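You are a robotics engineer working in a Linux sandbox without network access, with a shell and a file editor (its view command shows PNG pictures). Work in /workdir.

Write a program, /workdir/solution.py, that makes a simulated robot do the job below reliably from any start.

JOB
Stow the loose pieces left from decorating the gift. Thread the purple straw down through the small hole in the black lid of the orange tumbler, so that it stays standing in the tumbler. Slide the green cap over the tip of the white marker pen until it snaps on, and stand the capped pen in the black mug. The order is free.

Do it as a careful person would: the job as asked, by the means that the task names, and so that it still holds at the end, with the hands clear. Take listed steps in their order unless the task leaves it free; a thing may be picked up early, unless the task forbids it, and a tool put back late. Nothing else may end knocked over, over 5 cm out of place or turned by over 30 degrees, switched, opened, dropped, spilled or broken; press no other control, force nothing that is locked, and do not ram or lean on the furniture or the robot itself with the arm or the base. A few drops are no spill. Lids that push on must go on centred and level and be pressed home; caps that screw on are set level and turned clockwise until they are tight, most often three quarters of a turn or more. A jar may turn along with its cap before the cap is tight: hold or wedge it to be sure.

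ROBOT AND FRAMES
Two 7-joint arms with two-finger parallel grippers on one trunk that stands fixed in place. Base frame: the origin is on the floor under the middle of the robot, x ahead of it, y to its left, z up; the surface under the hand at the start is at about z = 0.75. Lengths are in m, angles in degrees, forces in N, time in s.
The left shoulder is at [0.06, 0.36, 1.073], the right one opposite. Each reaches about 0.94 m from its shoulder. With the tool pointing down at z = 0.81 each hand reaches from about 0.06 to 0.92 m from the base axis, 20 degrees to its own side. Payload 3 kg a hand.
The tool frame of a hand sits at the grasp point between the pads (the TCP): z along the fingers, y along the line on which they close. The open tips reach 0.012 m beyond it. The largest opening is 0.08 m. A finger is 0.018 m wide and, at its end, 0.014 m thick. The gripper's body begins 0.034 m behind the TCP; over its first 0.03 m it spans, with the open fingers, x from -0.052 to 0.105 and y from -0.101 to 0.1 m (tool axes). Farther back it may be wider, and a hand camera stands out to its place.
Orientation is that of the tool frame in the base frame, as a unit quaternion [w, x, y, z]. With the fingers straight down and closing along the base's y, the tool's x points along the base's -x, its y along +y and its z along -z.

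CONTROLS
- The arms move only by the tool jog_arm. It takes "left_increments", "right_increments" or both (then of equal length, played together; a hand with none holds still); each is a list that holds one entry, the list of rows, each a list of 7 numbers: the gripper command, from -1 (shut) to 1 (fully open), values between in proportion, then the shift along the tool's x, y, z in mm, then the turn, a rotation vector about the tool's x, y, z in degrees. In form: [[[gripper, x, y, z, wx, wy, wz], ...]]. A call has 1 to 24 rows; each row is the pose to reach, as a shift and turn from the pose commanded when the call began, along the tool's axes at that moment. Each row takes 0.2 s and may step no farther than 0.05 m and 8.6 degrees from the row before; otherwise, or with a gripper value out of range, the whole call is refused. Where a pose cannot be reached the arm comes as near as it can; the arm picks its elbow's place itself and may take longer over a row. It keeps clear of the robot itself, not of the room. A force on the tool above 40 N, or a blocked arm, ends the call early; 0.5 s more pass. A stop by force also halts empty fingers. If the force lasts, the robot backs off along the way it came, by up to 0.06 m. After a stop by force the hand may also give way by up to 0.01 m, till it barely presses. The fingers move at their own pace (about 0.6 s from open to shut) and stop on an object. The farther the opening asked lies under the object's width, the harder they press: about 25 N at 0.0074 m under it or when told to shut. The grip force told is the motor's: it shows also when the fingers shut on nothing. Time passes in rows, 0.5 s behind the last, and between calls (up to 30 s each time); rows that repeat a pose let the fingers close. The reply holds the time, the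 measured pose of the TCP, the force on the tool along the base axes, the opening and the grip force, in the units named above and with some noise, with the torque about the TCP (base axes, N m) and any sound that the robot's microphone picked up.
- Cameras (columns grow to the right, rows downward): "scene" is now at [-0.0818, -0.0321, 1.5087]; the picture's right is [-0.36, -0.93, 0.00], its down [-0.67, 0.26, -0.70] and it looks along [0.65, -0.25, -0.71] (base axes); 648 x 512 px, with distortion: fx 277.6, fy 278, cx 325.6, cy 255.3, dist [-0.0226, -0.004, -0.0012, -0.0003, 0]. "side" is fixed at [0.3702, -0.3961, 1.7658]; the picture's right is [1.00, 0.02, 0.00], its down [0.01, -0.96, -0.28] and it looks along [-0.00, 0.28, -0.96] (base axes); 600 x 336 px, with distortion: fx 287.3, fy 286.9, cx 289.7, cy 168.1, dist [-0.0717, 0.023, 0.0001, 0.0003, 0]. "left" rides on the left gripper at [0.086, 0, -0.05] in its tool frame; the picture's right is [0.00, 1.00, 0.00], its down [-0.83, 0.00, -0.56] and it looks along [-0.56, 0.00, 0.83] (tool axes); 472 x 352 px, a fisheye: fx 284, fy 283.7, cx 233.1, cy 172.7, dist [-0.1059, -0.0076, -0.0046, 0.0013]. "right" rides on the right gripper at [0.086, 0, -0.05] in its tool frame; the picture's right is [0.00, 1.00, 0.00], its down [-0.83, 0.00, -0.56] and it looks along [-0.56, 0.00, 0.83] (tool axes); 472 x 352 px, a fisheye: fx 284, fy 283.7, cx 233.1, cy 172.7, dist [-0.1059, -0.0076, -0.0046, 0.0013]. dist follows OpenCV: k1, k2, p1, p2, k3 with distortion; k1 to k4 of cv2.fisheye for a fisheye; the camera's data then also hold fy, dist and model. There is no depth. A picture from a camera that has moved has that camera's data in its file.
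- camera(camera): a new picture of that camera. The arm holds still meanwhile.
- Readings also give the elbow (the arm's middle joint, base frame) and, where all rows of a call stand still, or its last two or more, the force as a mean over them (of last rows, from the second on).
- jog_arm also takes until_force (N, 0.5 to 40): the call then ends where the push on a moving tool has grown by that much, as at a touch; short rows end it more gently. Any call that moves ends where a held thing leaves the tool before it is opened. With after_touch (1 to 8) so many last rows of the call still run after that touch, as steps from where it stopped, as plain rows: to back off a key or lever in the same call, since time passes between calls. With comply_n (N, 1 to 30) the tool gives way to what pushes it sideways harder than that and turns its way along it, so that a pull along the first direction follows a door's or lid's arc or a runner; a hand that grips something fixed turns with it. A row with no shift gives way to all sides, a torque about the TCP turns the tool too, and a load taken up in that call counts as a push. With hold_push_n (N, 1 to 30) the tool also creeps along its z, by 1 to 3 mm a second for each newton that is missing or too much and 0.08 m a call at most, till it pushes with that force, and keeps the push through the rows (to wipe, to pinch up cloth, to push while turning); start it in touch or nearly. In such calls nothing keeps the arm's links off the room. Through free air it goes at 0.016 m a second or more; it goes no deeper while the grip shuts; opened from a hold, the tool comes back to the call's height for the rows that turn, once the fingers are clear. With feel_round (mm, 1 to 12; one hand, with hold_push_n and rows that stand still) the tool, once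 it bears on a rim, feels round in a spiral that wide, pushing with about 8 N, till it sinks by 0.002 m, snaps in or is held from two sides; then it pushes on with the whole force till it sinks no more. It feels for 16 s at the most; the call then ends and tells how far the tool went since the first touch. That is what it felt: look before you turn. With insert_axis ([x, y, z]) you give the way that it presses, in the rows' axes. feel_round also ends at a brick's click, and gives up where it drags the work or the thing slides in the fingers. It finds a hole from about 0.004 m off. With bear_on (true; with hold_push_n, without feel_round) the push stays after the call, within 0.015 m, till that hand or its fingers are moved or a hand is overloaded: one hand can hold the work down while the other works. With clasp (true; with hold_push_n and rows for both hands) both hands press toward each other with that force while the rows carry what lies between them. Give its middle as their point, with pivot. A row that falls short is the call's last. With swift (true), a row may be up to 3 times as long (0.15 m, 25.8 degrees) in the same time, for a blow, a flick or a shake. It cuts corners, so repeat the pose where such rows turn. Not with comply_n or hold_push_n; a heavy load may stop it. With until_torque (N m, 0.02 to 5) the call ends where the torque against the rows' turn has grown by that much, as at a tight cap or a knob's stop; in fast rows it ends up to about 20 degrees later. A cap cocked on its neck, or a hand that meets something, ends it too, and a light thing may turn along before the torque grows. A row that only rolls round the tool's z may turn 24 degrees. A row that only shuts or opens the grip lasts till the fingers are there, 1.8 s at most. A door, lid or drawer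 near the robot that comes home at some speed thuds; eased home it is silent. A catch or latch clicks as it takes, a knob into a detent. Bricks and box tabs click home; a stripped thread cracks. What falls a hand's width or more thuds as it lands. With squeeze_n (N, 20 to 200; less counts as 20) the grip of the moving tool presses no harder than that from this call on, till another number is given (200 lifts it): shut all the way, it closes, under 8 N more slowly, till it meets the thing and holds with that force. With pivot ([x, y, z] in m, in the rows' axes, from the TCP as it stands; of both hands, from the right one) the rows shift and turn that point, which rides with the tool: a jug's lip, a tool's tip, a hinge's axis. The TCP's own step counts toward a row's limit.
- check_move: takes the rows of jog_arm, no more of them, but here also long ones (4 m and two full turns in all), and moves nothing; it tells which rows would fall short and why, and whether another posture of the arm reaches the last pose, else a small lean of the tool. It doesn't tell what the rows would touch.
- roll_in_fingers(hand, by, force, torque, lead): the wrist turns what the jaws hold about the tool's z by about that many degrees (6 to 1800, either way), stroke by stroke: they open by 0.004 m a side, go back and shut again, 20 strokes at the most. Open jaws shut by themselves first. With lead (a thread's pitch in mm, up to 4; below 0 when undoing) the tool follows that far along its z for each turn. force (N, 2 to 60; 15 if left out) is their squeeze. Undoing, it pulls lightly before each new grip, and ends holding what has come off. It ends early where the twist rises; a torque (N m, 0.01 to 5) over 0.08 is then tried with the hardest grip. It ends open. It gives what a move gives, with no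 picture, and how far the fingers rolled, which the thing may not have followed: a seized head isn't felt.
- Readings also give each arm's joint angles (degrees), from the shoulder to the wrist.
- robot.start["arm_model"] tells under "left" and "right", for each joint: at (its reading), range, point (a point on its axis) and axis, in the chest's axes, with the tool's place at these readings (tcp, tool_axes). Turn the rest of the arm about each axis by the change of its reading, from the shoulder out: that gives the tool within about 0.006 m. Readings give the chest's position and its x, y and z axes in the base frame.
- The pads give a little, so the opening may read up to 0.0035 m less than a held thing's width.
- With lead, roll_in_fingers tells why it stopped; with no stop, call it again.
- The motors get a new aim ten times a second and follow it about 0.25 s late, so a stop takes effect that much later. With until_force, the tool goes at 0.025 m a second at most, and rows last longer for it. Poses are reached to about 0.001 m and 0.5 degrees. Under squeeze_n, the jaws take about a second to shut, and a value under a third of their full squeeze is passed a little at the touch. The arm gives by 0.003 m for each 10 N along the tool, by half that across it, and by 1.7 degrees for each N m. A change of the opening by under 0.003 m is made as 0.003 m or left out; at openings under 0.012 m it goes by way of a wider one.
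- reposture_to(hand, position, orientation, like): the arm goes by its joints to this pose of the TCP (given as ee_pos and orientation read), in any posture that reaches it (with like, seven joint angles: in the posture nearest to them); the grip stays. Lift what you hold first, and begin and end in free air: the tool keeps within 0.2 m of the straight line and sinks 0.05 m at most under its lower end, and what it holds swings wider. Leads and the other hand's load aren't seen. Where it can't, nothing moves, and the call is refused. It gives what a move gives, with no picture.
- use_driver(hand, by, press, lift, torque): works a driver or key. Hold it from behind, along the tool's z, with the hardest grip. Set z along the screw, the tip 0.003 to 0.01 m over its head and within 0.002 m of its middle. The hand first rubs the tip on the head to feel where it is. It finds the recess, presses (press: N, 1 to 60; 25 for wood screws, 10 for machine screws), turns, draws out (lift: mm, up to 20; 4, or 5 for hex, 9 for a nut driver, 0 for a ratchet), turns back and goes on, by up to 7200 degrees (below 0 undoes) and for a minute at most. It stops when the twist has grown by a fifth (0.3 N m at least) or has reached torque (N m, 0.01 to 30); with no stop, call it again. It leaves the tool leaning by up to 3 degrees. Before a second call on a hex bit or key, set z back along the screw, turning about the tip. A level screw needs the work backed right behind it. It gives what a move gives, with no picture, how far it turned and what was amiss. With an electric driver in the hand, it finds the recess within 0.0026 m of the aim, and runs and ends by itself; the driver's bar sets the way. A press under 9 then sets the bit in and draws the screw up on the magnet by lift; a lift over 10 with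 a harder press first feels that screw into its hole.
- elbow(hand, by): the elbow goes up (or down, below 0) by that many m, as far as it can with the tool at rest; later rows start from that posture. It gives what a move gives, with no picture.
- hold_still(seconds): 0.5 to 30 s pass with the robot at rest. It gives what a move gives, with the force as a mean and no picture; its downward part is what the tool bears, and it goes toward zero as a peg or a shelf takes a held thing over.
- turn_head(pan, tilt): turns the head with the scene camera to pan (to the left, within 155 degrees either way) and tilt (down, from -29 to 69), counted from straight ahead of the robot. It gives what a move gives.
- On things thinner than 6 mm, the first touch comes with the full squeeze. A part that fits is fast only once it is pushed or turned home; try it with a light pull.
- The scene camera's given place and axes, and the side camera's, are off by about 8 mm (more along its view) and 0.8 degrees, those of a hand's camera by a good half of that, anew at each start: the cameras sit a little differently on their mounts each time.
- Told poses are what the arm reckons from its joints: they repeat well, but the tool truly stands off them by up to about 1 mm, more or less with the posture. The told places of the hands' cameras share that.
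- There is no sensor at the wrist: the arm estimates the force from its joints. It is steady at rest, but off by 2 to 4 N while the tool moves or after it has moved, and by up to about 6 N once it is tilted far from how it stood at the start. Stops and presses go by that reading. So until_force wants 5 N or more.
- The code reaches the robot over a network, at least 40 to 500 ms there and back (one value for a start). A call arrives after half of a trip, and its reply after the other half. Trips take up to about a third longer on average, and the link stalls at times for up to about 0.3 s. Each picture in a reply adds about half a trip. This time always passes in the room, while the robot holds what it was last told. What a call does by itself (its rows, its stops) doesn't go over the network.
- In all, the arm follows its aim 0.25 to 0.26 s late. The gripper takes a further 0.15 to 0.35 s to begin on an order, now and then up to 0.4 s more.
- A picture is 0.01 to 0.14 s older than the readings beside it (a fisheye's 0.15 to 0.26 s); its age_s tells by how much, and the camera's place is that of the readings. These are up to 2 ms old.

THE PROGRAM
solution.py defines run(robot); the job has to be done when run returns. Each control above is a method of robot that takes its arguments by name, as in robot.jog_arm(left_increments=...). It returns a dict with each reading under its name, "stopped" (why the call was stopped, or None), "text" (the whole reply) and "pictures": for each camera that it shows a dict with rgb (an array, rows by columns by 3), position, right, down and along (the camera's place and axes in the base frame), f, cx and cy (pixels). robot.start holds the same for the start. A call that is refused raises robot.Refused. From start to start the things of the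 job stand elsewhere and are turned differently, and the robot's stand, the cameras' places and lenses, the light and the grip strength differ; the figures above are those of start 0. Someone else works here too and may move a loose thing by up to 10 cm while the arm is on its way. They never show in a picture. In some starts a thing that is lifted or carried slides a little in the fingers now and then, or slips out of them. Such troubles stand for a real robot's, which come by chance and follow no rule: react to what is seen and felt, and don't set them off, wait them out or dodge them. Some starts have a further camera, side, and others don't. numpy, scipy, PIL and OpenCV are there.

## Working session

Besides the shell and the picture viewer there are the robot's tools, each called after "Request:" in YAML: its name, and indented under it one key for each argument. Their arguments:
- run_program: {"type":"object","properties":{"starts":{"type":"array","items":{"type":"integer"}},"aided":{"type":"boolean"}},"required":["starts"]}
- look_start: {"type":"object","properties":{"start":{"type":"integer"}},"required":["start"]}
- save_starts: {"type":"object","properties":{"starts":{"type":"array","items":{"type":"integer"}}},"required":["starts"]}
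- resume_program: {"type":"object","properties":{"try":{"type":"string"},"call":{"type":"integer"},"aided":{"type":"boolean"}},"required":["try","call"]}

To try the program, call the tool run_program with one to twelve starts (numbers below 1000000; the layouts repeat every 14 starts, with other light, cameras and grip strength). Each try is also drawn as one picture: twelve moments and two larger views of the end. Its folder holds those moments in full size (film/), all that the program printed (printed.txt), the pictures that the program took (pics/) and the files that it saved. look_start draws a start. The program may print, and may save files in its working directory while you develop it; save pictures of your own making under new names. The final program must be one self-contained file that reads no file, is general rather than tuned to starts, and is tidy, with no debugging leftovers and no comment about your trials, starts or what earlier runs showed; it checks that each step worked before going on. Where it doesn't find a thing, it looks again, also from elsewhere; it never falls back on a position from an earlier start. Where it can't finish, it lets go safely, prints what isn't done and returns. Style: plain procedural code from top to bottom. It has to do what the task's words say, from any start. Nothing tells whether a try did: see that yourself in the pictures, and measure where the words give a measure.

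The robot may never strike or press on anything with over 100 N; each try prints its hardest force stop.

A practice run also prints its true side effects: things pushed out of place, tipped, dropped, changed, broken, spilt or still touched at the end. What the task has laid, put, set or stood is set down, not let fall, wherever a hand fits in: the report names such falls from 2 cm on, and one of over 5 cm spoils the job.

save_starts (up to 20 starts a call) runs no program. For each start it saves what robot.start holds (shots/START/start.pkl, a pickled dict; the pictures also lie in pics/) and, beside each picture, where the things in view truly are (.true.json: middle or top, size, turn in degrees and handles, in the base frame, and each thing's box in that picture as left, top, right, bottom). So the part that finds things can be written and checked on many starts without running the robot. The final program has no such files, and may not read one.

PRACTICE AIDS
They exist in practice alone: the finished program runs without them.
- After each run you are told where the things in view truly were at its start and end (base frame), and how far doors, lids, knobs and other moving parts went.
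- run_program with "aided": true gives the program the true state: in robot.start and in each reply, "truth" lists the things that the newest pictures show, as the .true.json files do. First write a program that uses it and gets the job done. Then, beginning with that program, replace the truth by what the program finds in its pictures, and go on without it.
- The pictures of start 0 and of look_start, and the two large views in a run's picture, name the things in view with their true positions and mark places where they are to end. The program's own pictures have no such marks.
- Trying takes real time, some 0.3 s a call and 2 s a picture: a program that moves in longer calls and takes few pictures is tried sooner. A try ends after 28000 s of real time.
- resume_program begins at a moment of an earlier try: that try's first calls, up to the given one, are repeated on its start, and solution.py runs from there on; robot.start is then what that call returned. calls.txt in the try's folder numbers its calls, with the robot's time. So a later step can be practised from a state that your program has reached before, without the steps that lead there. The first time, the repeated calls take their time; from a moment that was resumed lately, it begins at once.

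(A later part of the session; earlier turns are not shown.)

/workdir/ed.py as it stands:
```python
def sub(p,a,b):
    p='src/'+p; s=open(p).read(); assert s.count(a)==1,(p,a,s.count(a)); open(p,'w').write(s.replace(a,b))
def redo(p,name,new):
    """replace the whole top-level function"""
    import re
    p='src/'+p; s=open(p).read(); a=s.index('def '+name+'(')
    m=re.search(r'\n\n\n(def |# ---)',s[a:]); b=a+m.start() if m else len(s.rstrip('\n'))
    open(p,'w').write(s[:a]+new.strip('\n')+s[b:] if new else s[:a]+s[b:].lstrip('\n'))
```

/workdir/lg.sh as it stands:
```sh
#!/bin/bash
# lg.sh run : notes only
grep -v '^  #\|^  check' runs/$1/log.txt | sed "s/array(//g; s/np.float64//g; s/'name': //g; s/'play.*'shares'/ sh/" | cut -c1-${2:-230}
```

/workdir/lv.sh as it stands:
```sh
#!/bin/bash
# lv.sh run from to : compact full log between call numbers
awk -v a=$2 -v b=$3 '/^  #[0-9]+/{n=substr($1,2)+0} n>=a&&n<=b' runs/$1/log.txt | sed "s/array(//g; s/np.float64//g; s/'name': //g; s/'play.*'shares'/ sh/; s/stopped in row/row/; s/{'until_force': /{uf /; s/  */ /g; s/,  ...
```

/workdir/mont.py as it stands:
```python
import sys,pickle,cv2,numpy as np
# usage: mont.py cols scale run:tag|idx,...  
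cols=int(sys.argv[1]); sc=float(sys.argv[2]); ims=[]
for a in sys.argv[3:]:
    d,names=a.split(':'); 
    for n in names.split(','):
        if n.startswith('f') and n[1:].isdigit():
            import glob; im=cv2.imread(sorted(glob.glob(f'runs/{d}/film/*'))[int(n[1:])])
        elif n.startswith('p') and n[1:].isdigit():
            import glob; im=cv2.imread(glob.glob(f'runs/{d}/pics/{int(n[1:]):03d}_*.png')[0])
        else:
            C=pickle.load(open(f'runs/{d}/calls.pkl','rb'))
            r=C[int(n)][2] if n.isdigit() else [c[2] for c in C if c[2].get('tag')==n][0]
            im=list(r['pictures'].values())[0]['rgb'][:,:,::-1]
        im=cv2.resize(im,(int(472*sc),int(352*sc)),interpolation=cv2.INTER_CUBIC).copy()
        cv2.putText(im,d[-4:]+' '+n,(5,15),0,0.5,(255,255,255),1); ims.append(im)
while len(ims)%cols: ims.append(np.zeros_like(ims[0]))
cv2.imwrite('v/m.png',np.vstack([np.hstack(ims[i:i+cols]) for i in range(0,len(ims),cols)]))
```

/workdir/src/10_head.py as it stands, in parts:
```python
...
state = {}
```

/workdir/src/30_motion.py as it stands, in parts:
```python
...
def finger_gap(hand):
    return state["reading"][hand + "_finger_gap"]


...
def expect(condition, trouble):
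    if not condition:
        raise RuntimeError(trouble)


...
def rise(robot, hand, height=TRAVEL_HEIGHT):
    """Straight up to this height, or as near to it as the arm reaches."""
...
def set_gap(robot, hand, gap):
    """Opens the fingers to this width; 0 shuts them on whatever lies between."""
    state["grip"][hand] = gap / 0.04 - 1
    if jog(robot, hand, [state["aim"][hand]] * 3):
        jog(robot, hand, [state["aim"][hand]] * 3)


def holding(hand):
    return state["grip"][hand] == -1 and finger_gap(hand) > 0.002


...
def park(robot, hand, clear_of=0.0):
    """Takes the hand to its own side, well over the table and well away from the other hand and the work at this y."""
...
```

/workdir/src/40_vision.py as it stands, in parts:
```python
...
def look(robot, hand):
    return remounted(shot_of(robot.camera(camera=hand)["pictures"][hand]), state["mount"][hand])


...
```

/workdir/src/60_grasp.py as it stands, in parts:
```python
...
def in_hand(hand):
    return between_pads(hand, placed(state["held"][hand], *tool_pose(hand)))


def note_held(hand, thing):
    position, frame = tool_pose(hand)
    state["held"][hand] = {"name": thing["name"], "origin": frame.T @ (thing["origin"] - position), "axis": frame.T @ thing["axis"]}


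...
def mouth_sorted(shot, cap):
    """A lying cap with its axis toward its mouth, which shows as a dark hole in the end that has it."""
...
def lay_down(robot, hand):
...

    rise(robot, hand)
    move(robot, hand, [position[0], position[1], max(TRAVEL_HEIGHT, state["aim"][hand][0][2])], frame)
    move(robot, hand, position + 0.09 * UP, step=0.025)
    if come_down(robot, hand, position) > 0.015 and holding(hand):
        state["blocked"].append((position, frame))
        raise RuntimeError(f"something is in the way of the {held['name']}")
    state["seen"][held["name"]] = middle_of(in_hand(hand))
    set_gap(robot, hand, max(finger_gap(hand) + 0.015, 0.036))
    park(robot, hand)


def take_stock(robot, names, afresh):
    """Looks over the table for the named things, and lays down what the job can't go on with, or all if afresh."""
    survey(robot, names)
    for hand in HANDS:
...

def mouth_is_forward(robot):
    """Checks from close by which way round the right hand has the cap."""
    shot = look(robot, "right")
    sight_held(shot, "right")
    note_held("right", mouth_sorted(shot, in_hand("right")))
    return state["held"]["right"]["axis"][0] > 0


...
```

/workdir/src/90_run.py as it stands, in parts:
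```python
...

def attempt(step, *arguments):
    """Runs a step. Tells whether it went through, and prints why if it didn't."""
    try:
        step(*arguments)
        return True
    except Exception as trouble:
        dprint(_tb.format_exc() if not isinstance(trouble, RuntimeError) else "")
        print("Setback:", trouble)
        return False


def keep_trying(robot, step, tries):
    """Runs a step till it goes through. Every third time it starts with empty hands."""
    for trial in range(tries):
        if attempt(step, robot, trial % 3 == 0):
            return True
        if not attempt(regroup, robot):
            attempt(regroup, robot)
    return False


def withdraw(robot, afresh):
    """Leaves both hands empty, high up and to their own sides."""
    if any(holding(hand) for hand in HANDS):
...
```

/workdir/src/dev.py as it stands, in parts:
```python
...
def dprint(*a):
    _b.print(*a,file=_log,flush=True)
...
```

```bash
cd /workdir && ./lg.sh 017_start7 200 | grep -v '^$' | head -120; cat runs/017_start7/printed.txt | tail -20
```

```text
*** CASE cap2
grasp cap left 12 24 [0.3679 0.2084 0.788 ] 180.0 0.4458883888807617 [54.5 53.3 28.2  6.2 10.3 48.  55.3 55.3 50.  11.8  6.8  6.6  0.4  3.6  3.8  3.9  8.8 47.5 55.4 56.3 51.2 13.   8.1 47.6]
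closer [-0.0006  0.0015  0.    ] [0.9565]
grasp pen right 6 14 [0.3497 0.1555 0.7631] 90.89037415610443 1.0 [3.4 4.2 1.6 2.4 6.7 8.7 1.  1.8 1.2 2.  2.2 8.2 3.9 9.9]
closer [ 0.0012 -0.0012 -0.0001] [0.9224]
*** LET GO left [0.39   0.2817 1.0844]
sight right [0.7416] [0.78] 0.00022136033791124974
held right {'pen', 'origin': [-0.034 ,  0.0002,  0.0015]), 'axis': [ 0.9813, -0.0078,  0.1923])} [0.5487 0.8115]
Setback: the cap slipped out
lay {'pen', 'origin': [-0.034 ,  0.0002,  0.0015]), 'axis': [ 0.9813, -0.0078,  0.1923])} [ 0.411  -0.4     0.7664] -150.0 1.4788192061530299
grasp cap left 81 7 [0.3808 0.5787 0.7631] -72.87837758527782 6.0 [66.4 47.9 33.4 32.9 33.1 34.1 35.8]
closer [-0.0003  0.0021  0.0001] [1.]
mouth [81.2116 75.5667 73.8908 72.6361]
lay {'cap', 'origin': [0.0235, 0.    , 0.0052]), 'axis': [-1.    ,  0.    ,  0.0037])} [0.361 0.25  0.764] -149.99999999999997 2.923940795216613
grasp cap right 3 7 [0.3705 0.2569 0.7631] 28.366271282573507 0.0 [50.1 11.5  0.4  0.   0.4 27.6 51.9]
closer [-0.0008  0.003  -0.0001] [0.9348]
mouth [50.198  17.0052  8.5755 55.219 ]
sight right [0.2833] [0.2857] 0.004663820710950637
Setback: the cap can't be made out in the fingers
sight right [0.6943] [0.5363] 0.004296440674628224
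held right {'cap', 'origin': [-0.0405, -0.0003,  0.0015]), 'axis': [ 0.9991,  0.0048, -0.0432])} [0.8114 0.6565]
sight right [0.6529] [0.6135] 0.0017140303196993409
held right {'cap', 'origin': [-0.0399, -0.0007,  0.0018]), 'axis': [ 0.9985,  0.0083, -0.0546])} [0.6    0.7175]
sight right [0.7241] [0.6578] 0.001989485305736458
held right {'cap', 'origin': [-0.0401, -0.0008,  0.0019]), 'axis': [ 0.9986,  0.011 , -0.0513])} [0.6333 0.7687]
grasp pen right 6 14 [ 0.4121 -0.4036  0.7631] -149.4524099896788 0.25264399010399285 [3.7 4.6 1.8 2.7 0.6 1.5 0.3 1.2 0.6 1.5 1.8 2.7 3.7 4.6]
closer [ 0.0008  0.0008 -0.    ] [0.9183]
Setback: the right hand couldn't rise (the held thing left the tool)
lay {'cap', 'origin': [-0.0011,  0.    , -0.0093]), 'axis': [-0.0012, -0.    ,  1.    ])} [0.411  0.45   0.7877] 180.0 1.5825338935311588
grasp cap left 71 7 [0.441  0.4003 0.7631] 166.36311390856332 6.0 [35.5 33.5 32.4 32.  32.4 33.5 35.4]
closer [-0.0002  0.0015 -0.0001] [1.]
mouth [50.5373 12.8237 22.3657 46.5674]
lay {'cap', 'origin': [-0.024,  0.   ,  0.005]), 'axis': [ 1.   , -0.   ,  0.006])} [0.361  0.25   0.7638] 180.0 1.736174195879988
grasp cap right 223 7 [0.3599 0.2514 0.7631] 179.48165203736477 6.0 [55.7 56.8 54.2 52.4 47.3 11.9  6.4]
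closer [ 0.0006  0.0009 -0.0001] [0.913]
mouth [70.2196 19.3531 25.5545 68.9346]
grasp cap right 3 7 [0.347  0.2522 0.7631] -179.62336330061132 0.0 [3.4 1.5 0.4 0.  0.4 1.5 3.4]
closer [-0.      0.0003 -0.0001] [0.8478]
sight right [0.2667] [0.5333] 0.030926685941180358
mouth [20.8381  2.0756 10.9333 66.1862]
sight right [0.4643] [0.5357] 0.0015919962610843122
held right {'cap', 'origin': [-0.0212,  0.0002,  0.0287]), 'axis': [ 0.7369, -0.0182, -0.6758])} [0.     0.6429]
Setback: the cap has slid too far in the fingers
lay {'cap', 'origin': [-0.0212,  0.0002,  0.0287]), 'axis': [ 0.7369, -0.0182, -0.6758])} [ 0.411  -0.45    0.7874] 150.0 2.0526819554257028
grasp cap right 173 7 [ 0.4034 -0.4632  0.7631] 157.1402320598651 6.370106883357536 [ 7.   7.3  7.6  9.   9.9 11.1 13. ]
closer [ 0.0001  0.0009 -0.0001] [0.9034]
mouth [39.3848  3.3735 14.5683 40.2618]
lay {'cap', 'origin': [-0.0147,  0.    ,  0.0045]), 'axis': [1.    , 0.    , 0.0035])} [ 0.411  -0.25    0.7633] 119.99999999999999 9.413394893262566
grasp cap right 3 7 [ 0.4135 -0.2535  0.7631] -59.511209945628345 0.01386742051323146 [6.4 1.5 0.4 0.  0.4 1.5 6.4]
closer [-0.0004  0.0013 -0.0001] [1.]
mouth [41.5747 38.3636 37.298  44.5133]
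grasp cap right 3 7 [ 0.3994 -0.2288  0.7631] 120.02259111073838 0.1017970686477715 [3.6 4.6 0.5 0.1 0.5 1.6 3.5]
closer [ 0.0004 -0.0005 -0.    ] [0.8261]
sight right [0.2667] [0.3333] 0.0053866602364622315
mouth [96.0159 16.6591 25.0666 96.2406]
sight right [0.8524] [0.9124] 5.002956926172727e-05
held right {'cap', 'origin': [-0.0354, -0.0003,  0.0022]), 'axis': [ 0.9988, -0.0037, -0.0479])} [0.75   0.8515]
sight right [0.8561] [0.8564] 5.1071303707302064e-05
held right {'cap', 'origin': [-0.0369, -0.0004,  0.0027]), 'axis': [ 0.9995, -0.0023, -0.0301])} [0.7143 0.8483]
sight right [0.7995] [0.8406] 0.0010152193107974827
held right {'cap', 'origin': [-0.038 , -0.0003,  0.003 ]), 'axis': [ 0.9999, -0.0041, -0.0163])} [0.6786 0.8709]
grasp pen right 6 14 [ 0.3888 -0.4054  0.7631] -155.54857093868316 0.6340140363646348 [4.  5.  2.1 3.1 1.  1.9 0.6 1.5 1.  1.9 2.1 3.1 4.  5. ]
closer [0.0005 0.     0.0001] [0.9271]
sight left [0.9] [0.9] 1.3724479897285e-06
sight right [0.6544] [0.5638] 0.0025437571805475884
held left {'cap', 'origin': [ 0.0007, -0.0005, -0.0101]), 'axis': [-0.0295, -0.0025,  0.9996])} [0.9667 0.    ]
held right {'pen', 'origin': [-0.0351,  0.    ,  0.0035]), 'axis': [ 1.    , -0.003 ,  0.0039])} [0.5176 0.6064]
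sight left [0.6908] [0.749] 0.0013406349722835786
sight right [0.6642] [0.6244] 0.005609564494837444
held left {'cap', 'origin': [ 0.0003, -0.0004, -0.0098]), 'axis': [-0.013 , -0.0024,  0.9999])} [0.7124 0.2667]
held right {'pen', 'origin': [-0.0348,  0.    ,  0.0037]), 'axis': [ 1.    , -0.0028,  0.0031])} [0.426  0.6111]
mouth ((0.1222157313482772), (0.00026914534609762217))
sight left [0.7] [0.7369] 0.0012666487887913781
sight right [0.5859] [0.5098] 0.0013961987351606944
held left {'cap', 'origin': [-0.    , -0.0006, -0.0099]), 'axis': [-0.0101, -0.0008,  0.9999])} [0.7143 0.5096]
held right {'pen', 'origin': [-0.0347, -0.0001,  0.0038]), 'axis': [ 1.    , -0.0028,  0.0015])} [0.3438 0.48  ]
mouth ((0.11153244624032929), (0.000478809738574946))
pushed ((0.08869507574881111), (0.0002206497440394022))
sight left [0.6598] [0.6453] 0.0004846328636240749
mug [0.5041 0.2167 0.845 ] 0.7723076618634738 {'capped pen', 'origin': [ 0.0019,  0.0003, -0.0124]), 'axis': [-0.0152, -0.0002,  0.9999])}
tail [0.5046 0.2171 0.7599] the force on the tool changed by as much as was asked
around [0.4853] [0.0004 0.0013 0.0001]
in mug [np.float32(1.0), np.float32(1.0)]
grasp straw right 1 2 [ 0.4198 -0.3274  0.7641] -13.913486177091658 0.0 [31.  0.]
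closer [-0.0002  0.001  -0.0001] [1.]
straw [ 0.3997 -0.0518  0.9566] [ 0.0009 -0.0048  1.    ] [0.7097 0.7097] lid [ 0.4001 -0.0505  0.9273] [0.7911 0.9306] 0.9305555555555556
straw [ 0.3997 -0.0509  0.9358] [0.0004 0.0012 1.    ] [0.8125 0.8125] lid [ 0.3999 -0.0503  0.9272] [0.9444 0.8418] 0.9443358547157711
tip [ 0.0002 -0.0002  0.0042]
passes 0.0007534250218883266 [ 0.0003 -0.0012  0.0001] [0.9032] [0.8529]
passes 0.0008360991501463427 [ 0.0002 -0.0012  0.0001] [0.5806] [0.8379]
bottom [ 0.3994 -0.05    0.7537] 0.750625398345843
in tumbler [np.float32(0.74626607), np.float32(0.74707276)]
Setback: the cap slipped out
Setback: the cap can't be made out in the fingers
Setback: the right hand couldn't rise (the held thing left the tool)
Setback: the cap has slid too far in the fingers
```

View /workdir/runs/017_start7/film.png

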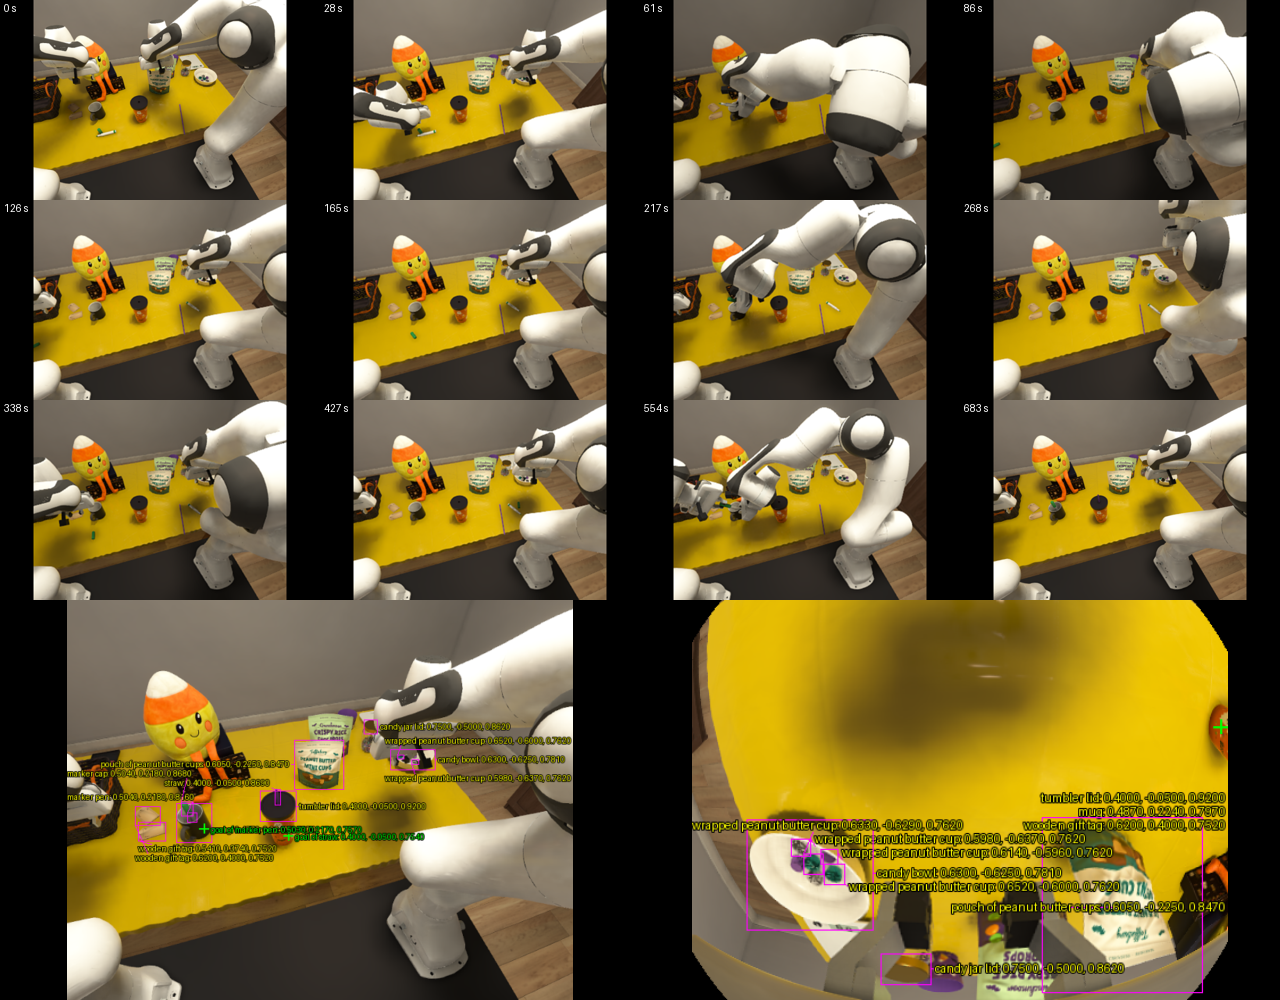

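```bash
cd /workdir && grep -n "camera\|^sight\|^Setback\|^lay\|^grasp" runs/017_start7/log.txt | sed "s/array(//g" | cut -c1-210 | sed -n 14,75p
```

```text
47:  #39 camera right idx 41 [('traw', [0.329, -0.304, 0.754], 166.0, 0), (' pen', [0.389, 0.175, 0.958], -87.0, 57), (' cap', [0.38, 0.58, 0.759], -161.0, 90)]
48:sight right [0.7416] [0.78] 0.00022136033791124974
52:Setback: the cap slipped out
60:  #48 camera left idx 50 [('traw', [0.329, -0.304, 0.754], 166.0, 0), (' pen', [0.388, -0.419, 0.975], 179.0, 106), (' cap', [0.38, 0.58, 0.759], -161.0, 90)]
62:  #50 camera right idx 52 [('traw', [0.329, -0.304, 0.754], 166.0, 0), (' pen', [0.4, -0.499, 1.135], -177.0, 93), (' cap', [0.38, 0.58, 0.759], -161.0, 90)]
64:  #52 camera left idx 54 [('traw', [0.329, -0.304, 0.754], 166.0, 0), (' pen', [0.4, -0.499, 1.135], -177.0, 93)]
66:  #54 camera right idx 56 [('traw', [0.329, -0.304, 0.754], 166.0, 0), (' pen', [0.4, -0.199, 1.135], -177.0, 93)]
69:lay {'name': 'pen', 'origin': [-0.034 ,  0.0002,  0.0015]), 'axis': [ 0.9813, -0.0078,  0.1923])} [ 0.411  -0.4     0.7664] -150.0 1.4788192061530299
78:  #64 camera left idx 67 [('traw', [0.329, -0.304, 0.754], 166.0, 0), (' pen', [0.393, -0.415, 0.758], -60.0, 90), (' cap', [0.38, 0.58, 0.759], -161.0, 90)]
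80:grasp cap left 81 7 [0.3808 0.5787 0.7631] -72.87837758527782 6.0 [66.4 47.9 33.4 32.9 33.1 34.1 35.8]
83:  #67 camera left idx 71 [('traw', [0.329, -0.304, 0.754], 166.0, 0), (' pen', [0.393, -0.415, 0.758], -60.0, 90), (' cap', [0.38, 0.58, 0.759], -161.0, 90)]
91:lay {'name': 'cap', 'origin': [0.0235, 0.    , 0.0052]), 'axis': [-1.    ,  0.    ,  0.0037])} [0.361 0.25  0.764] -149.99999999999997 2.923940795216613
99:  #79 camera left idx 84 [('traw', [0.329, -0.304, 0.754], 166.0, 0), (' pen', [0.393, -0.415, 0.758], -60.0, 90), (' cap', [0.358, 0.252, 0.759], 120.0, 90)]
102:grasp cap right 3 7 [0.3705 0.2569 0.7631] 28.366271282573507 0.0 [50.1 11.5  0.4  0.   0.4 27.6 51.9]
106:  #84 camera right idx 90 [('traw', [0.329, -0.304, 0.754], 166.0, 0), (' pen', [0.393, -0.415, 0.758], -60.0, 90), (' cap', [0.358, 0.252, 0.759], 120.0, 90)]
113:  #89 camera right idx 95 [('traw', [0.329, -0.304, 0.754], 166.0, 0), (' pen', [0.393, -0.415, 0.758], -60.0, 90), (' cap', [0.356, 0.252, 0.987], 117.0, 90)]
114:sight right [0.2833] [0.2857] 0.004663820710950637
116:Setback: the cap can't be made out in the fingers
124:  #97 camera left idx 103 [('traw', [0.329, -0.304, 0.754], 166.0, 0), (' pen', [0.393, -0.415, 0.758], -60.0, 90), (' cap', [0.426, -0.42, 0.986], 92.0, 90)]
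126:  #99 camera right idx 105 [('traw', [0.329, -0.304, 0.754], 166.0, 0), (' pen', [0.393, -0.415, 0.758], -60.0, 90), (' cap', [0.44, -0.5, 1.137], 151.0, 108)]
128:  #101 camera left idx 107 [('traw', [0.329, -0.304, 0.754], 166.0, 0), (' pen', [0.393, -0.415, 0.758], -60.0, 90), (' cap', [0.44, -0.5, 1.137], 151.0, 108)]
130:  #103 camera right idx 109 [('traw', [0.329, -0.304, 0.754], 166.0, 0), (' pen', [0.393, -0.415, 0.758], -60.0, 90), (' cap', [0.441, -0.199, 1.137], 151.0, 108)]
135:  #108 camera left idx 114 [('traw', [0.329, -0.304, 0.754], 166.0, 0), (' pen', [0.393, -0.415, 0.758], -60.0, 90), (' cap', [0.391, 0.161, 0.991], 72.0, 47)]
136:  #109 camera right idx 115 [('traw', [0.329, -0.304, 0.754], 166.0, 0), (' pen', [0.393, -0.415, 0.758], -60.0, 90), (' cap', [0.391, 0.161, 0.991], 72.0, 47)]
137:sight right [0.6943] [0.5363] 0.004296440674628224
140:  #111 camera left idx 117 [('traw', [0.329, -0.304, 0.754], 166.0, 0), (' pen', [0.393, -0.415, 0.758], -60.0, 90), (' cap', [0.391, 0.161, 0.991], 72.0, 47)]
141:  #112 camera right idx 118 [('traw', [0.329, -0.304, 0.754], 166.0, 0), (' pen', [0.393, -0.415, 0.758], -60.0, 90), (' cap', [0.391, 0.161, 0.991], 72.0, 47)]
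142:sight right [0.6529] [0.6135] 0.0017140303196993409
145:  #114 camera left idx 120 [('traw', [0.329, -0.304, 0.754], 166.0, 0), (' pen', [0.393, -0.415, 0.758], -60.0, 90), (' cap', [0.391, 0.161, 0.991], 72.0, 47)]
146:  #115 camera right idx 121 [('traw', [0.329, -0.304, 0.754], 166.0, 0), (' pen', [0.393, -0.415, 0.758], -60.0, 90), (' cap', [0.391, 0.161, 0.991], 72.0, 47)]
147:sight right [0.7241] [0.6578] 0.001989485305736458
157:  #124 camera right idx 130 [('traw', [0.329, -0.304, 0.754], 166.0, 0), (' pen', [0.393, -0.415, 0.758], -60.0, 90), (' cap', [0.41, 0.42, 0.977], 77.0, 1)]
159:grasp pen right 6 14 [ 0.4121 -0.4036  0.7631] -149.4524099896788 0.25264399010399285 [3.7 4.6 1.8 2.7 0.6 1.5 0.3 1.2 0.6 1.5 1.8 2.7 3.7 4.6]
162:  #127 camera right idx 134 [('traw', [0.329, -0.304, 0.754], 166.0, 0), (' pen', [0.393, -0.415, 0.758], -60.0, 90), (' cap', [0.41, 0.42, 0.977], 77.0, 1)]
169:Setback: the right hand couldn't rise (the held thing left the tool)
177:  #139 camera left idx 146 [('traw', [0.329, -0.304, 0.754], 166.0, 0), (' pen', [0.368, -0.415, 0.758], 115.0, 90), (' cap', [0.423, 0.499, 1.133], 76.0, 18)]
179:  #141 camera right idx 148 [('traw', [0.329, -0.304, 0.754], 166.0, 0), (' pen', [0.368, -0.415, 0.758], 115.0, 90), (' cap', [0.423, 0.499, 1.133], 76.0, 18)]
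181:  #143 camera left idx 150 [('traw', [0.329, -0.304, 0.754], 166.0, 0), (' pen', [0.368, -0.415, 0.758], 115.0, 90), (' cap', [0.422, 0.199, 1.132], 76.0, 18)]
183:  #145 camera right idx 152 [('traw', [0.329, -0.304, 0.754], 166.0, 0), (' pen', [0.368, -0.415, 0.758], 115.0, 90), (' cap', [0.422, 0.2, 1.132], 76.0, 18)]
186:lay {'name': 'cap', 'origin': [-0.0011,  0.    , -0.0093]), 'axis': [-0.0012, -0.    ,  1.    ])} [0.411  0.45   0.7877] 180.0 1.5825338935311588
194:  #154 camera left idx 162 [('traw', [0.329, -0.304, 0.754], 166.0, 0), (' pen', [0.368, -0.415, 0.758], 115.0, 90), (' cap', [0.406, 0.459, 0.987], 73.0, 24)]
196:  #156 camera left idx 164 [('traw', [0.329, -0.304, 0.754], 166.0, 0), (' pen', [0.368, -0.415, 0.758], 115.0, 90), (' cap', [0.485, 0.558, 0.987], 73.0, 24)]
198:  #158 camera left idx 166 [('traw', [0.329, -0.304, 0.754], 166.0, 0), (' pen', [0.368, -0.415, 0.758], 115.0, 90), (' cap', [0.354, 0.509, 0.986], 72.0, 24)]
200:  #160 camera left idx 168 [('traw', [0.329, -0.304, 0.754], 166.0, 0), (' pen', [0.368, -0.415, 0.758], 115.0, 90), (' cap', [0.509, 0.508, 1.006], 71.0, 7)]
202:  #162 camera left idx 170 [('traw', [0.329, -0.304, 0.754], 166.0, 0), (' pen', [0.368, -0.415, 0.758], 115.0, 90), (' cap', [0.441, 0.402, 0.759], -102.0, 90)]
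204:  #164 camera left idx 172 [('traw', [0.329, -0.304, 0.754], 166.0, 0), (' pen', [0.368, -0.415, 0.758], 115.0, 90), (' cap', [0.441, 0.402, 0.759], -102.0, 90)]
206:grasp cap left 71 7 [0.441  0.4003 0.7631] 166.36311390856332 6.0 [35.5 33.5 32.4 32.  32.4 33.5 35.4]
209:  #167 camera left idx 176 [('traw', [0.329, -0.304, 0.754], 166.0, 0), (' pen', [0.368, -0.415, 0.758], 115.0, 90), (' cap', [0.441, 0.402, 0.759], -102.0, 90)]
217:lay {'name': 'cap', 'origin': [-0.024,  0.   ,  0.005]), 'axis': [ 1.   , -0.   ,  0.006])} [0.361  0.25   0.7638] 180.0 1.736174195879988
225:  #179 camera left idx 189 [('traw', [0.329, -0.304, 0.754], 166.0, 0), (' pen', [0.368, -0.415, 0.758], 115.0, 90), (' cap', [0.359, 0.253, 0.759], -90.0, 90)]
228:grasp cap right 223 7 [0.3599 0.2514 0.7631] 179.48165203736477 6.0 [55.7 56.8 54.2 52.4 47.3 11.9  6.4]
231:  #183 camera right idx 194 [('traw', [0.329, -0.304, 0.754], 166.0, 0), (' pen', [0.368, -0.415, 0.758], 115.0, 90), (' cap', [0.359, 0.253, 0.759], -90.0, 90)]
236:grasp cap right 3 7 [0.347  0.2522 0.7631] -179.62336330061132 0.0 [3.4 1.5 0.4 0.  0.4 1.5 3.4]
239:  #187 camera right idx 199 [('traw', [0.329, -0.304, 0.754], 166.0, 0), (' pen', [0.368, -0.415, 0.758], 115.0, 90), (' cap', [0.359, 0.253, 0.759], -90.0, 90)]
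245:  #192 camera right idx 204 [('traw', [0.329, -0.304, 0.754], 166.0, 0), (' pen', [0.368, -0.415, 0.758], 115.0, 90), (' cap', [0.36, 0.253, 0.987], -86.0, 91)]
246:sight right [0.2667] [0.5333] 0.030926685941180358
251:  #196 camera left idx 208 [('traw', [0.329, -0.304, 0.754], 166.0, 0), (' pen', [0.368, -0.415, 0.758], 115.0, 90), (' cap', [0.39, 0.154, 0.996], -69.0, 2)]
252:  #197 camera right idx 209 [('traw', [0.329, -0.304, 0.754], 166.0, 0), (' pen', [0.368, -0.415, 0.758], 115.0, 90), (' cap', [0.39, 0.154, 0.996], -69.0, 2)]
253:sight right [0.4643] [0.5357] 0.0015919962610843122
256:Setback: the cap has slid too far in the fingers
263:  #204 camera left idx 216 [('traw', [0.329, -0.304, 0.754], 166.0, 0), (' pen', [0.368, -0.415, 0.758], 115.0, 90), (' cap', [0.425, -0.421, 0.988], -88.0, 92)]
265:  #206 camera right idx 218 [('traw', [0.329, -0.304, 0.754], 166.0, 0), (' pen', [0.368, -0.415, 0.758], 115.0, 90), (' cap', [0.438, -0.5, 1.139], -69.0, 108)]
```

```bash
cd /workdir && ./lv.sh 017_start7 126 162 230 | cut -c1-230; python3 mont.py 3 1.0 017_start7:95,204,162,164,168,130
```

```text
 #126 246.2 r 7 [0.4125,-0.4035,0.848] F [-1.2,-1.2,0.3] gap 0.0355 [-30 -3 25 164 4 19 -41] 
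 #127 camera right idx 134 [('traw',[0.329,-0.304,0.754],166.0,0),(' pen',[0.393,-0.415,0.758],-60.0,90),(' cap',[0.41,0.42,0.977],77.0,1)]
closer [ 0.0008 0.0008 -0. ] [0.9183]
 #128 247.4 r 2 [0.4126,-0.4025,0.838] F [0.2,-1.7,0.4] gap 0.0355 [-31 -1 24 164 1 17 -38] 
 #129 251.2 r 16 [0.4125,-0.4035,0.7628] F [-0.2,-1.4,0.4] gap 0.0355 [-20 18 6 160 -29 3 -16] {uf 7} 
 #130 252.7 r 3 [0.4129,-0.4031,0.7627] F [-0.1,-1.4,-0.2] gap 0.0153 [-19 18 5 160 -29 4 -15] 
 #131 254.1 r 11 [0.4127,-0.4029,0.8496] F [-0.4,-1.3,-0.8] gap 0.0 [-36 -4 30 164 6 19 -42] {'stopped': 'row 4 (right hand): the held thing left the tool;'}

Setback: the right hand couldn't rise (the held thing left the tool)
 #132 hold_still {'seconds': 1} [-35.6,-3.7,30.1,164.2,6.1,19.0,-41.6]
 #133 257.5 r 3 [0.4128,-0.4031,0.8497] F [-0.4,-1.6,-0.7] gap 0.04 [-36 -4 30 164 6 19 -42] 
 #134 258.9 l 4 [0.4102,0.4194,1.0499] F [0.9,-0.4,1.8] gap 0.0168 [ -7 -33 -2 154 -2 60 -9] 
 #135 261.5 r 10 [0.4117,-0.4026,1.0503] F [-0.2,-1.2,-1.1] gap 0.04 [-29 -36 21 154 14 61 -49] 
 #136 262.6 l 3 [0.41,0.4198,0.9908] F [-1.5,-0.7,1.5] gap 0.0169 [ -7 -28 -2 159 -2 48 -9] 
 #137 264.4 r 6 [0.4099,-0.4196,0.9903] F [1.4,-1.1,-0.1] gap 0.04 [-37 -31 29 159 19 51 -24] 
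 #138 266.2 l 6 [0.4266,0.4993,1.1456] F [-0.5,-0.6,1.4] gap 0.0168 [-11 -19 -6 125 -7 90 -16] 
 #139 camera left idx 146 [('traw',[0.329,-0.304,0.754],166.0,0),(' pen',[0.368,-0.415,0.758],115.0,90),(' cap',[0.423,0.499,1.133],76.0,18)]
 #140 268.1 r 6 [0.4264,-0.4999,1.1456] F [-1.0,-1.4,0.0] gap 0.04 [-46 -21 25 126 1 90 -24] 
 #141 camera right idx 148 [('traw',[0.329,-0.304,0.754],166.0,0),(' pen',[0.368,-0.415,0.758],115.0,90),(' cap',[0.423,0.499,1.133],76.0,18)]
 #142 270.6 l 9 [0.4255,0.1991,1.1451] F [-1.9,-0.7,1.4] gap 0.0168 [ 3 -18 15 124 10 91 15] 
 #143 camera left idx 150 [('traw',[0.329,-0.304,0.754],166.0,0),(' pen',[0.368,-0.415,0.758],115.0,90),(' cap',[0.422,0.199,1.132],76.0,18)]
 #144 273.4 r 9 [0.4255,-0.1999,1.1456] F [0.1,-0.8,0.4] gap 0.04 [-34 -27 46 124 21 95 4] 
 #145 camera right idx 152 [('traw',[0.329,-0.304,0.754],166.0,0),(' pen',[0.368,-0.415,0.758],115.0,90),(' cap',[0.422,0.2,1.132],76.0,18)]
 #146 281.9 r 8 [0.4099,-0.4197,0.99] F [-0.3,-0.8,-1.0] gap 0.04 [-40 -32 32 159 21 51 -26] 
 check every row is in reach
lay {'cap','origin': [-0.0011,0. ,-0.0093]),'axis': [-0.0012,-0. ,1. ])} [0.411 0.45 0.7877] 180.0 1.5825338935311588
 #147 284.2 l 8 [0.4114,0.4499,1.145] F [-1.3,-2.0,2.1] gap 0.0168 [ -8 -36 -5 141 -4 74 -11] 
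 #148 287.1 l 12 [0.4105,0.4504,0.8782] F [-0.2,-0.9,1.5] gap 0.0168 [ -7 -8 -8 163 -3 26 -12] 
 #149 291.6 l 19 [0.4107,0.4504,0.7884] F [0.0,-2.6,2.4] gap 0.0166 [ -8 12 -5 161 6 8 -18] {uf 7} 
 #150 293.1 l 3 [0.4106,0.4504,0.7884] F [0.1,-2.8,2.5] gap 0.0357 [ -8 12 -5 161 6 8 -18] 
 #151 295.7 l 10 [0.411,0.4497,0.9908] F [-0.6,-1.3,1.2] gap 0.0357 [ -7 -26 -8 158 -5 48 -11] 
 #152 296.8 l 2 [0.4102,0.4202,0.9908] F [-0.7,-0.2,1.9] gap 0.0357 [ -5 -28 -5 159 -3 49 -7] 
 #153 298.4 l 5 [0.4094,0.4509,0.999] F [-2.1,-3.0,1.2] gap 0.0357 [ -6 -13 -5 141 -6 75 -9] 
 #154 camera left idx 162 [('traw',[0.329,-0.304,0.754],166.0,0),(' pen',[0.368,-0.415,0.758],115.0,90),(' cap',[0.406,0.459,0.987],73.0,24)]
 #155 300.5 l 5 [0.4885,0.5503,0.9987] F [-0.5,-1.6,1.9] gap 0.0357 [-11 5 -10 122 -8 77 -18] 
 #156 camera left idx 164 [('traw',[0.329,-0.304,0.754],166.0,0),(' pen',[0.368,-0.415,0.758],115.0,90),(' cap',[0.485,0.558,0.987],73.0,24)]
 #157 302.6 l 5 [0.3578,0.5001,0.9987] F [-0.2,-0.6,1.7] gap 0.0357 [-11 -19 -10 148 -11 74 -14] 
 #158 camera left idx 166 [('traw',[0.329,-0.304,0.754],166.0,0),(' pen',[0.368,-0.415,0.758],115.0,90),(' cap',[0.354,0.509,0.986],72.0,24)]
 #159 304.6 l 5 [0.5089,0.4992,1.0188] F [-1.5,-0.6,1.0] gap 0.0357 [ -8 -6 -9 132 -3 61 -15] 
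 #160 camera left idx 168 [('traw',[0.329,-0.304,0.754],166.0,0),(' pen',[0.368,-0.415,0.758],115.0,90),(' cap',[0.509,0.508,1.006],71.0,7)]
 #161 307.3 l 9 [0.3565,0.2501,0.9986] F [0.7,-1.1,1.2] gap 0.0357 [ 8 -21 9 149 9 75 11] {'heard': 'thud,thud'}
 #162 camera left idx 170 [('traw',[0.329,-0.304,0.754],166.0,0),(' pen',[0.368,-0.415,0.758],115.0,90),(' cap',[0.441,0.402,0.759],-102.0,90)]
```

View /workdir/v/m.png

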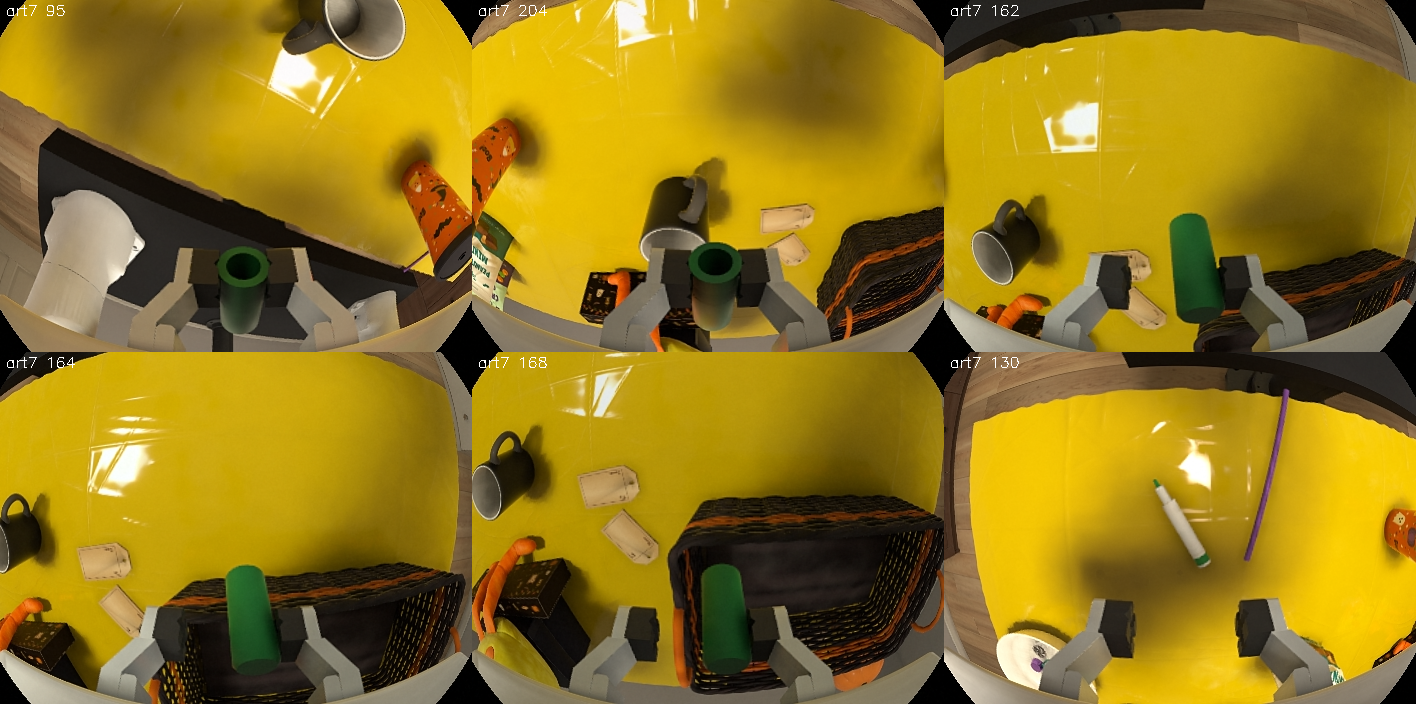

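```bash
cd /workdir && cat > /tmp/e6.py <<'EOF'
import sys; sys.path.insert(0,'/workdir')
from ed import *
redo('60_grasp.py','mouth_is_forward','''
def mouth_is_forward(robot):
    """Checks from close by which way round the right hand has the cap."""
    note_held("right", mouth_sorted(look(robot, "right"), in_hand("right")))
    return state["held"]["right"]["axis"][0] > 0
''')
sub('60_grasp.py','''    set_gap(robot, hand, max(finger_gap(hand) + 0.015, 0.036))
    park(robot, hand)
''','''    set_gap(robot, hand, max(finger_gap(hand) + 0.015, 0.036))
    rise(robot, hand)
    set_gap(robot, hand, 0)
    expect(not holding(hand), f"the {held['name']} clings to a finger")
    state["grip"][hand] = 0.0
    park(robot, hand)
''')
redo('90_run.py','attempt','''
def attempt(step, *arguments):
    """Runs a step. Returns what went wrong, if anything did."""
    try:
        step(*arguments)
    except Exception as trouble:
        dprint(_tb.format_exc() if not isinstance(trouble, RuntimeError) else "")
        print("Setback:", trouble)
        return repr(trouble)
    return None
''')
redo('90_run.py','keep_trying','''
def keep_trying(robot, step, tries):
    """Runs a step till it goes through. It starts with empty hands, and again so after the same setback twice running."""
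    earlier = trouble = None
    for _ in range(tries):
        earlier, trouble = trouble, attempt(step, robot, trouble == earlier)
        if not trouble:
            return True
        if attempt(regroup, robot):
            attempt(regroup, robot)
    return False
''')
EOF
python3 /tmp/e6.py; ./lg.sh 017_start10 170 | grep -v '^$\|^sight\|^held' | head -50;  ./lg.sh 017_start5 170 | grep -v '^$\|^sight\|^held' | head -30
```

```text
*** CASE cap
*** CASE straw2
grasp cap left 12 24 [0.4662 0.2082 0.788 ] 180.0 4.242640687119286 [54.8 27.9  6.9 51.4 59.5 62.8 58.2 49.3  9.2  7.2  6.3  4.4  4.2  4.4  4.6 49.9 58.5 62.2 58.2 50.2 1
closer [0.0001 0.0011 0.    ] [0.8913]
*** LET GO left [0.4659 0.2098 0.9902]
grasp pen right 166 14 [0.4499 0.1301 0.7631] -105.18382197538168 10.23460456582972 [42.5 50.2 49.  51.8 51.7 54.8 53.5 56.2 54.7 56.8 55.7 56.7 55.4 54.9]
closer [0.0013 0.0001 0.    ] [0.9179]
lay {'pen', 'origin': [0.0098, 0.    , 0.0047]), 'axis': [-1.    ,  0.    ,  0.0017])} [0.41   0.25   0.7631] -90.00000000000001 4.9639075503491
grasp pen right 8 14 [0.41   0.2734 0.7631] 97.62386901170483 1.8604764517872159 [ 4.   5.   2.2  3.1 12.3 14.2  1.6  2.6  1.9  2.8  2.8  3.8  4.6  5.6]
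closer [-0.0007  0.0025 -0.0001] [0.928]
Setback: the fingers missed the pen
grasp cap right 150 7 [0.5195 0.2139 0.7661] 5.248344355589467 35.21296595932863 [76.4 78.9 80.1 79.8 78.  75.8 74.9]
closer [0.0001 0.0036 0.    ] [0.9783]
mouth [ 74.8421  95.8761 106.6642 109.0146]
grasp cap left 147 7 [0.526  0.2312 0.7661] -52.09537522092123 33.181357429304825 [64.8 66.5 69.2 72.6 75.9 77.6 79. ]
closer [ 0.001  -0.0012  0.    ] [1.]
lay {'cap', 'origin': [ 0.002 , -0.0234,  0.0099]), 'axis': [-0.002 ,  1.    , -0.0025])} [0.41   0.15   0.7661] 180.0 7.658900457005316
grasp cap right 3 7 [0.4029 0.1608 0.7631] 88.00624192227916 0.9927257599681064 [3.4 1.6 3.3 1.  1.2 2.2 3.9]
closer [-0.0002  0.0015 -0.    ] [1.]
mouth [94.7409 98.4888 97.4215 94.0751]
grasp cap right 3 7 [0.4021 0.1353 0.7631] -90.42111657634628 0.0 [3.4 1.5 0.4 0.  0.4 1.5 3.4]
closer [ 0.002  0.    -0.   ] [1.]
mouth [77.2249 17.9288 17.9461 80.0108]
grasp pen right 168 14 [0.3936 0.3047 0.7631] -90.66190265452764 7.766298227932115 [10.1 16.5  8.2 14.7 28.6 35.8  7.7 14.1  8.1 14.5  9.  15.5 10.8 17.2]
closer [0.0023 0.0022 0.    ] [0.8881]
lay {'pen', 'origin': [ 0.0112, -0.    ,  0.0049]), 'axis': [-1.    ,  0.    ,  0.0071])} [0.41   0.2    0.7634] 90.0 2.647593632244371
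grasp pen right 6 14 [0.4093 0.1765 0.7631] -90.04244313036578 0.0 [3.4 4.2 1.5 2.3 0.4 1.2 0.  0.8 0.4 1.2 1.5 2.3 3.4 4.2]
closer [ 0.0004  0.0006 -0.    ] [0.9151]
mouth ((0.12315205253921158), (0.000902848903530002))
mouth ((0.1109136501586246), (0.0006524976458150488))
pushed ((0.08883329082488928), (0.00020298566281049977))
mug [0.5777 0.1778 0.8451] 0.726019059236233 {'capped pen', 'origin': [ 0.0058, -0.0002, -0.0116]), 'axis': [-0.0349, -0.0013,  0.9994])}
tail [0.5773 0.1775 0.7598] the force on the tool changed by as much as was asked
around [0.5679] [0.0008 0.0009 0.0002]
in mug [np.float32(1.0), np.float32(1.0)]
grasp straw right 0 2 [ 0.4211 -0.3578  0.7641] 150.03313816109943 0.5124985842757095 [0.5 3. ]
closer [ 0.0006 -0.0004 -0.    ] [1.]
*** LET GO right [ 0.4983 -0.0632  1.165 ]
straw [ 0.4986 -0.0502  0.9257] [-0.0013 -0.0398  0.9992] [0.2358 0.2917] lid [ 0.4993 -0.0504  0.9266] [0.8471 0.9722] 0.9183884784579277
Setback: the straw slipped out
in tumbler [np.float32(0.74267536), np.float32(0.74174815)]
*** CASE cap2
grasp cap left 15 24 [0.4175 0.2092 0.788 ] -135.0 0.5 [52.6 57.6 53.7 26.7  5.6 46.5 55.6 57.2 55.4 47.2  7.   5.4  4.2  5.4  3.3  0.5  0.7 45.5 55.6 58.1 56.6 48.5  8.4
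closer [-0.0006  0.0001 -0.    ] [0.9348]
grasp pen right 6 14 [0.4003 0.1552 0.7631] 90.90370144247912 0.932946597215747 [3.4 4.2 1.7 2.5 1.4 2.2 0.9 1.7 1.2 6.2 2.1 5.9 3.9 4.7]
closer [-0.0014  0.0005  0.0002] [0.9457]
*** LET GO left [0.4293 0.282  1.0841]
Setback: the cap slipped out
lay {'pen', 'origin': [-0.0355, -0.0009,  0.0023]), 'axis': [1.    , 0.0018, 0.0056])} [ 0.462  -0.35    0.7632] -150.0 0.9610622923680978
grasp cap right 1 7 [0.4203 0.1992 0.7631] 66.40314789110315 1.5188402325760806 [ 3.4  1.5 20.7 47.4 53.6 57.2 60.7]
closer [-0.0005  0.0007 -0.    ] [0.9783]
mouth [90.831  93.9124 96.248  98.7573]
grasp cap right 3 7 [0.4164 0.1731 0.7631] -96.88149140363255 0.0 [ 3.4  1.5  0.4  0.  29.  43.1 48.7]
closer [ 0.0014  0.0011 -0.0001] [0.9565]
mouth [70.0171  8.4593  6.4559 71.915 ]
grasp pen right 6 14 [ 0.4671 -0.3487  0.7631] -149.71527222076514 0.0 [3.4 4.2 1.5 2.3 0.4 1.2 0.  0.8 0.4 1.2 1.5 2.3 3.4 4.2]
closer [ 0.0004 -0.0003  0.0001] [0.9331]
mouth ((0.12354724869657432), (0.000812589233209951))
mouth ((0.11168952691901952), (0.0002339592855254854))
pushed ((0.0885733902832156), (0.000273944757322169))
mug [0.5358 0.2428 0.845 ] 0.722085191653325 {'capped pen', 'origin': [ 0.0053, -0.0005, -0.0114]), 'axis': [-0.0365, -0.0009,  0.9993])}
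tail [0.536  0.2424 0.7596] the force on the tool changed by as much as was asked
around [0.6256] [-0.      0.0006  0.0003]
in mug [np.float32(1.0), np.float32(1.0)]
grasp straw left 39 2 [ 0.3538 -0.2476  0.7631] 72.99625800338178 6.000000000000001 [31.  65.8]
closer [0.0002 0.0001 0.    ] [0.8611]
lay {'straw', 'origin': [0.1139, 0.    , 0.0095]), 'axis': [-1.    ,  0.    , -0.0016])} [ 0.412  -0.3     0.7633] 90.0 4.046932716955685
grasp straw right 1 2 [ 0.4099 -0.3944  0.7641] -90.03231316498801 0.24971404407509723 [45.7  0.2]
closer [0.0007 0.0008 0.    ] [1.]
straw [ 0.4491 -0.0423  0.956 ] [ 0.     -0.0438  0.999 ] [0.6719 0.6875] lid [ 0.4499 -0.0498  0.9269] [0.8029 0.9583] 0.9534283429384232
straw [ 0.4494 -0.0488  0.9357] [ 0.0023 -0.0047  1.    ] [0.8125 0.8125] lid [ 0.4495 -0.05    0.9269] [0.9444 0.857 ] 0.9236614174313015
```

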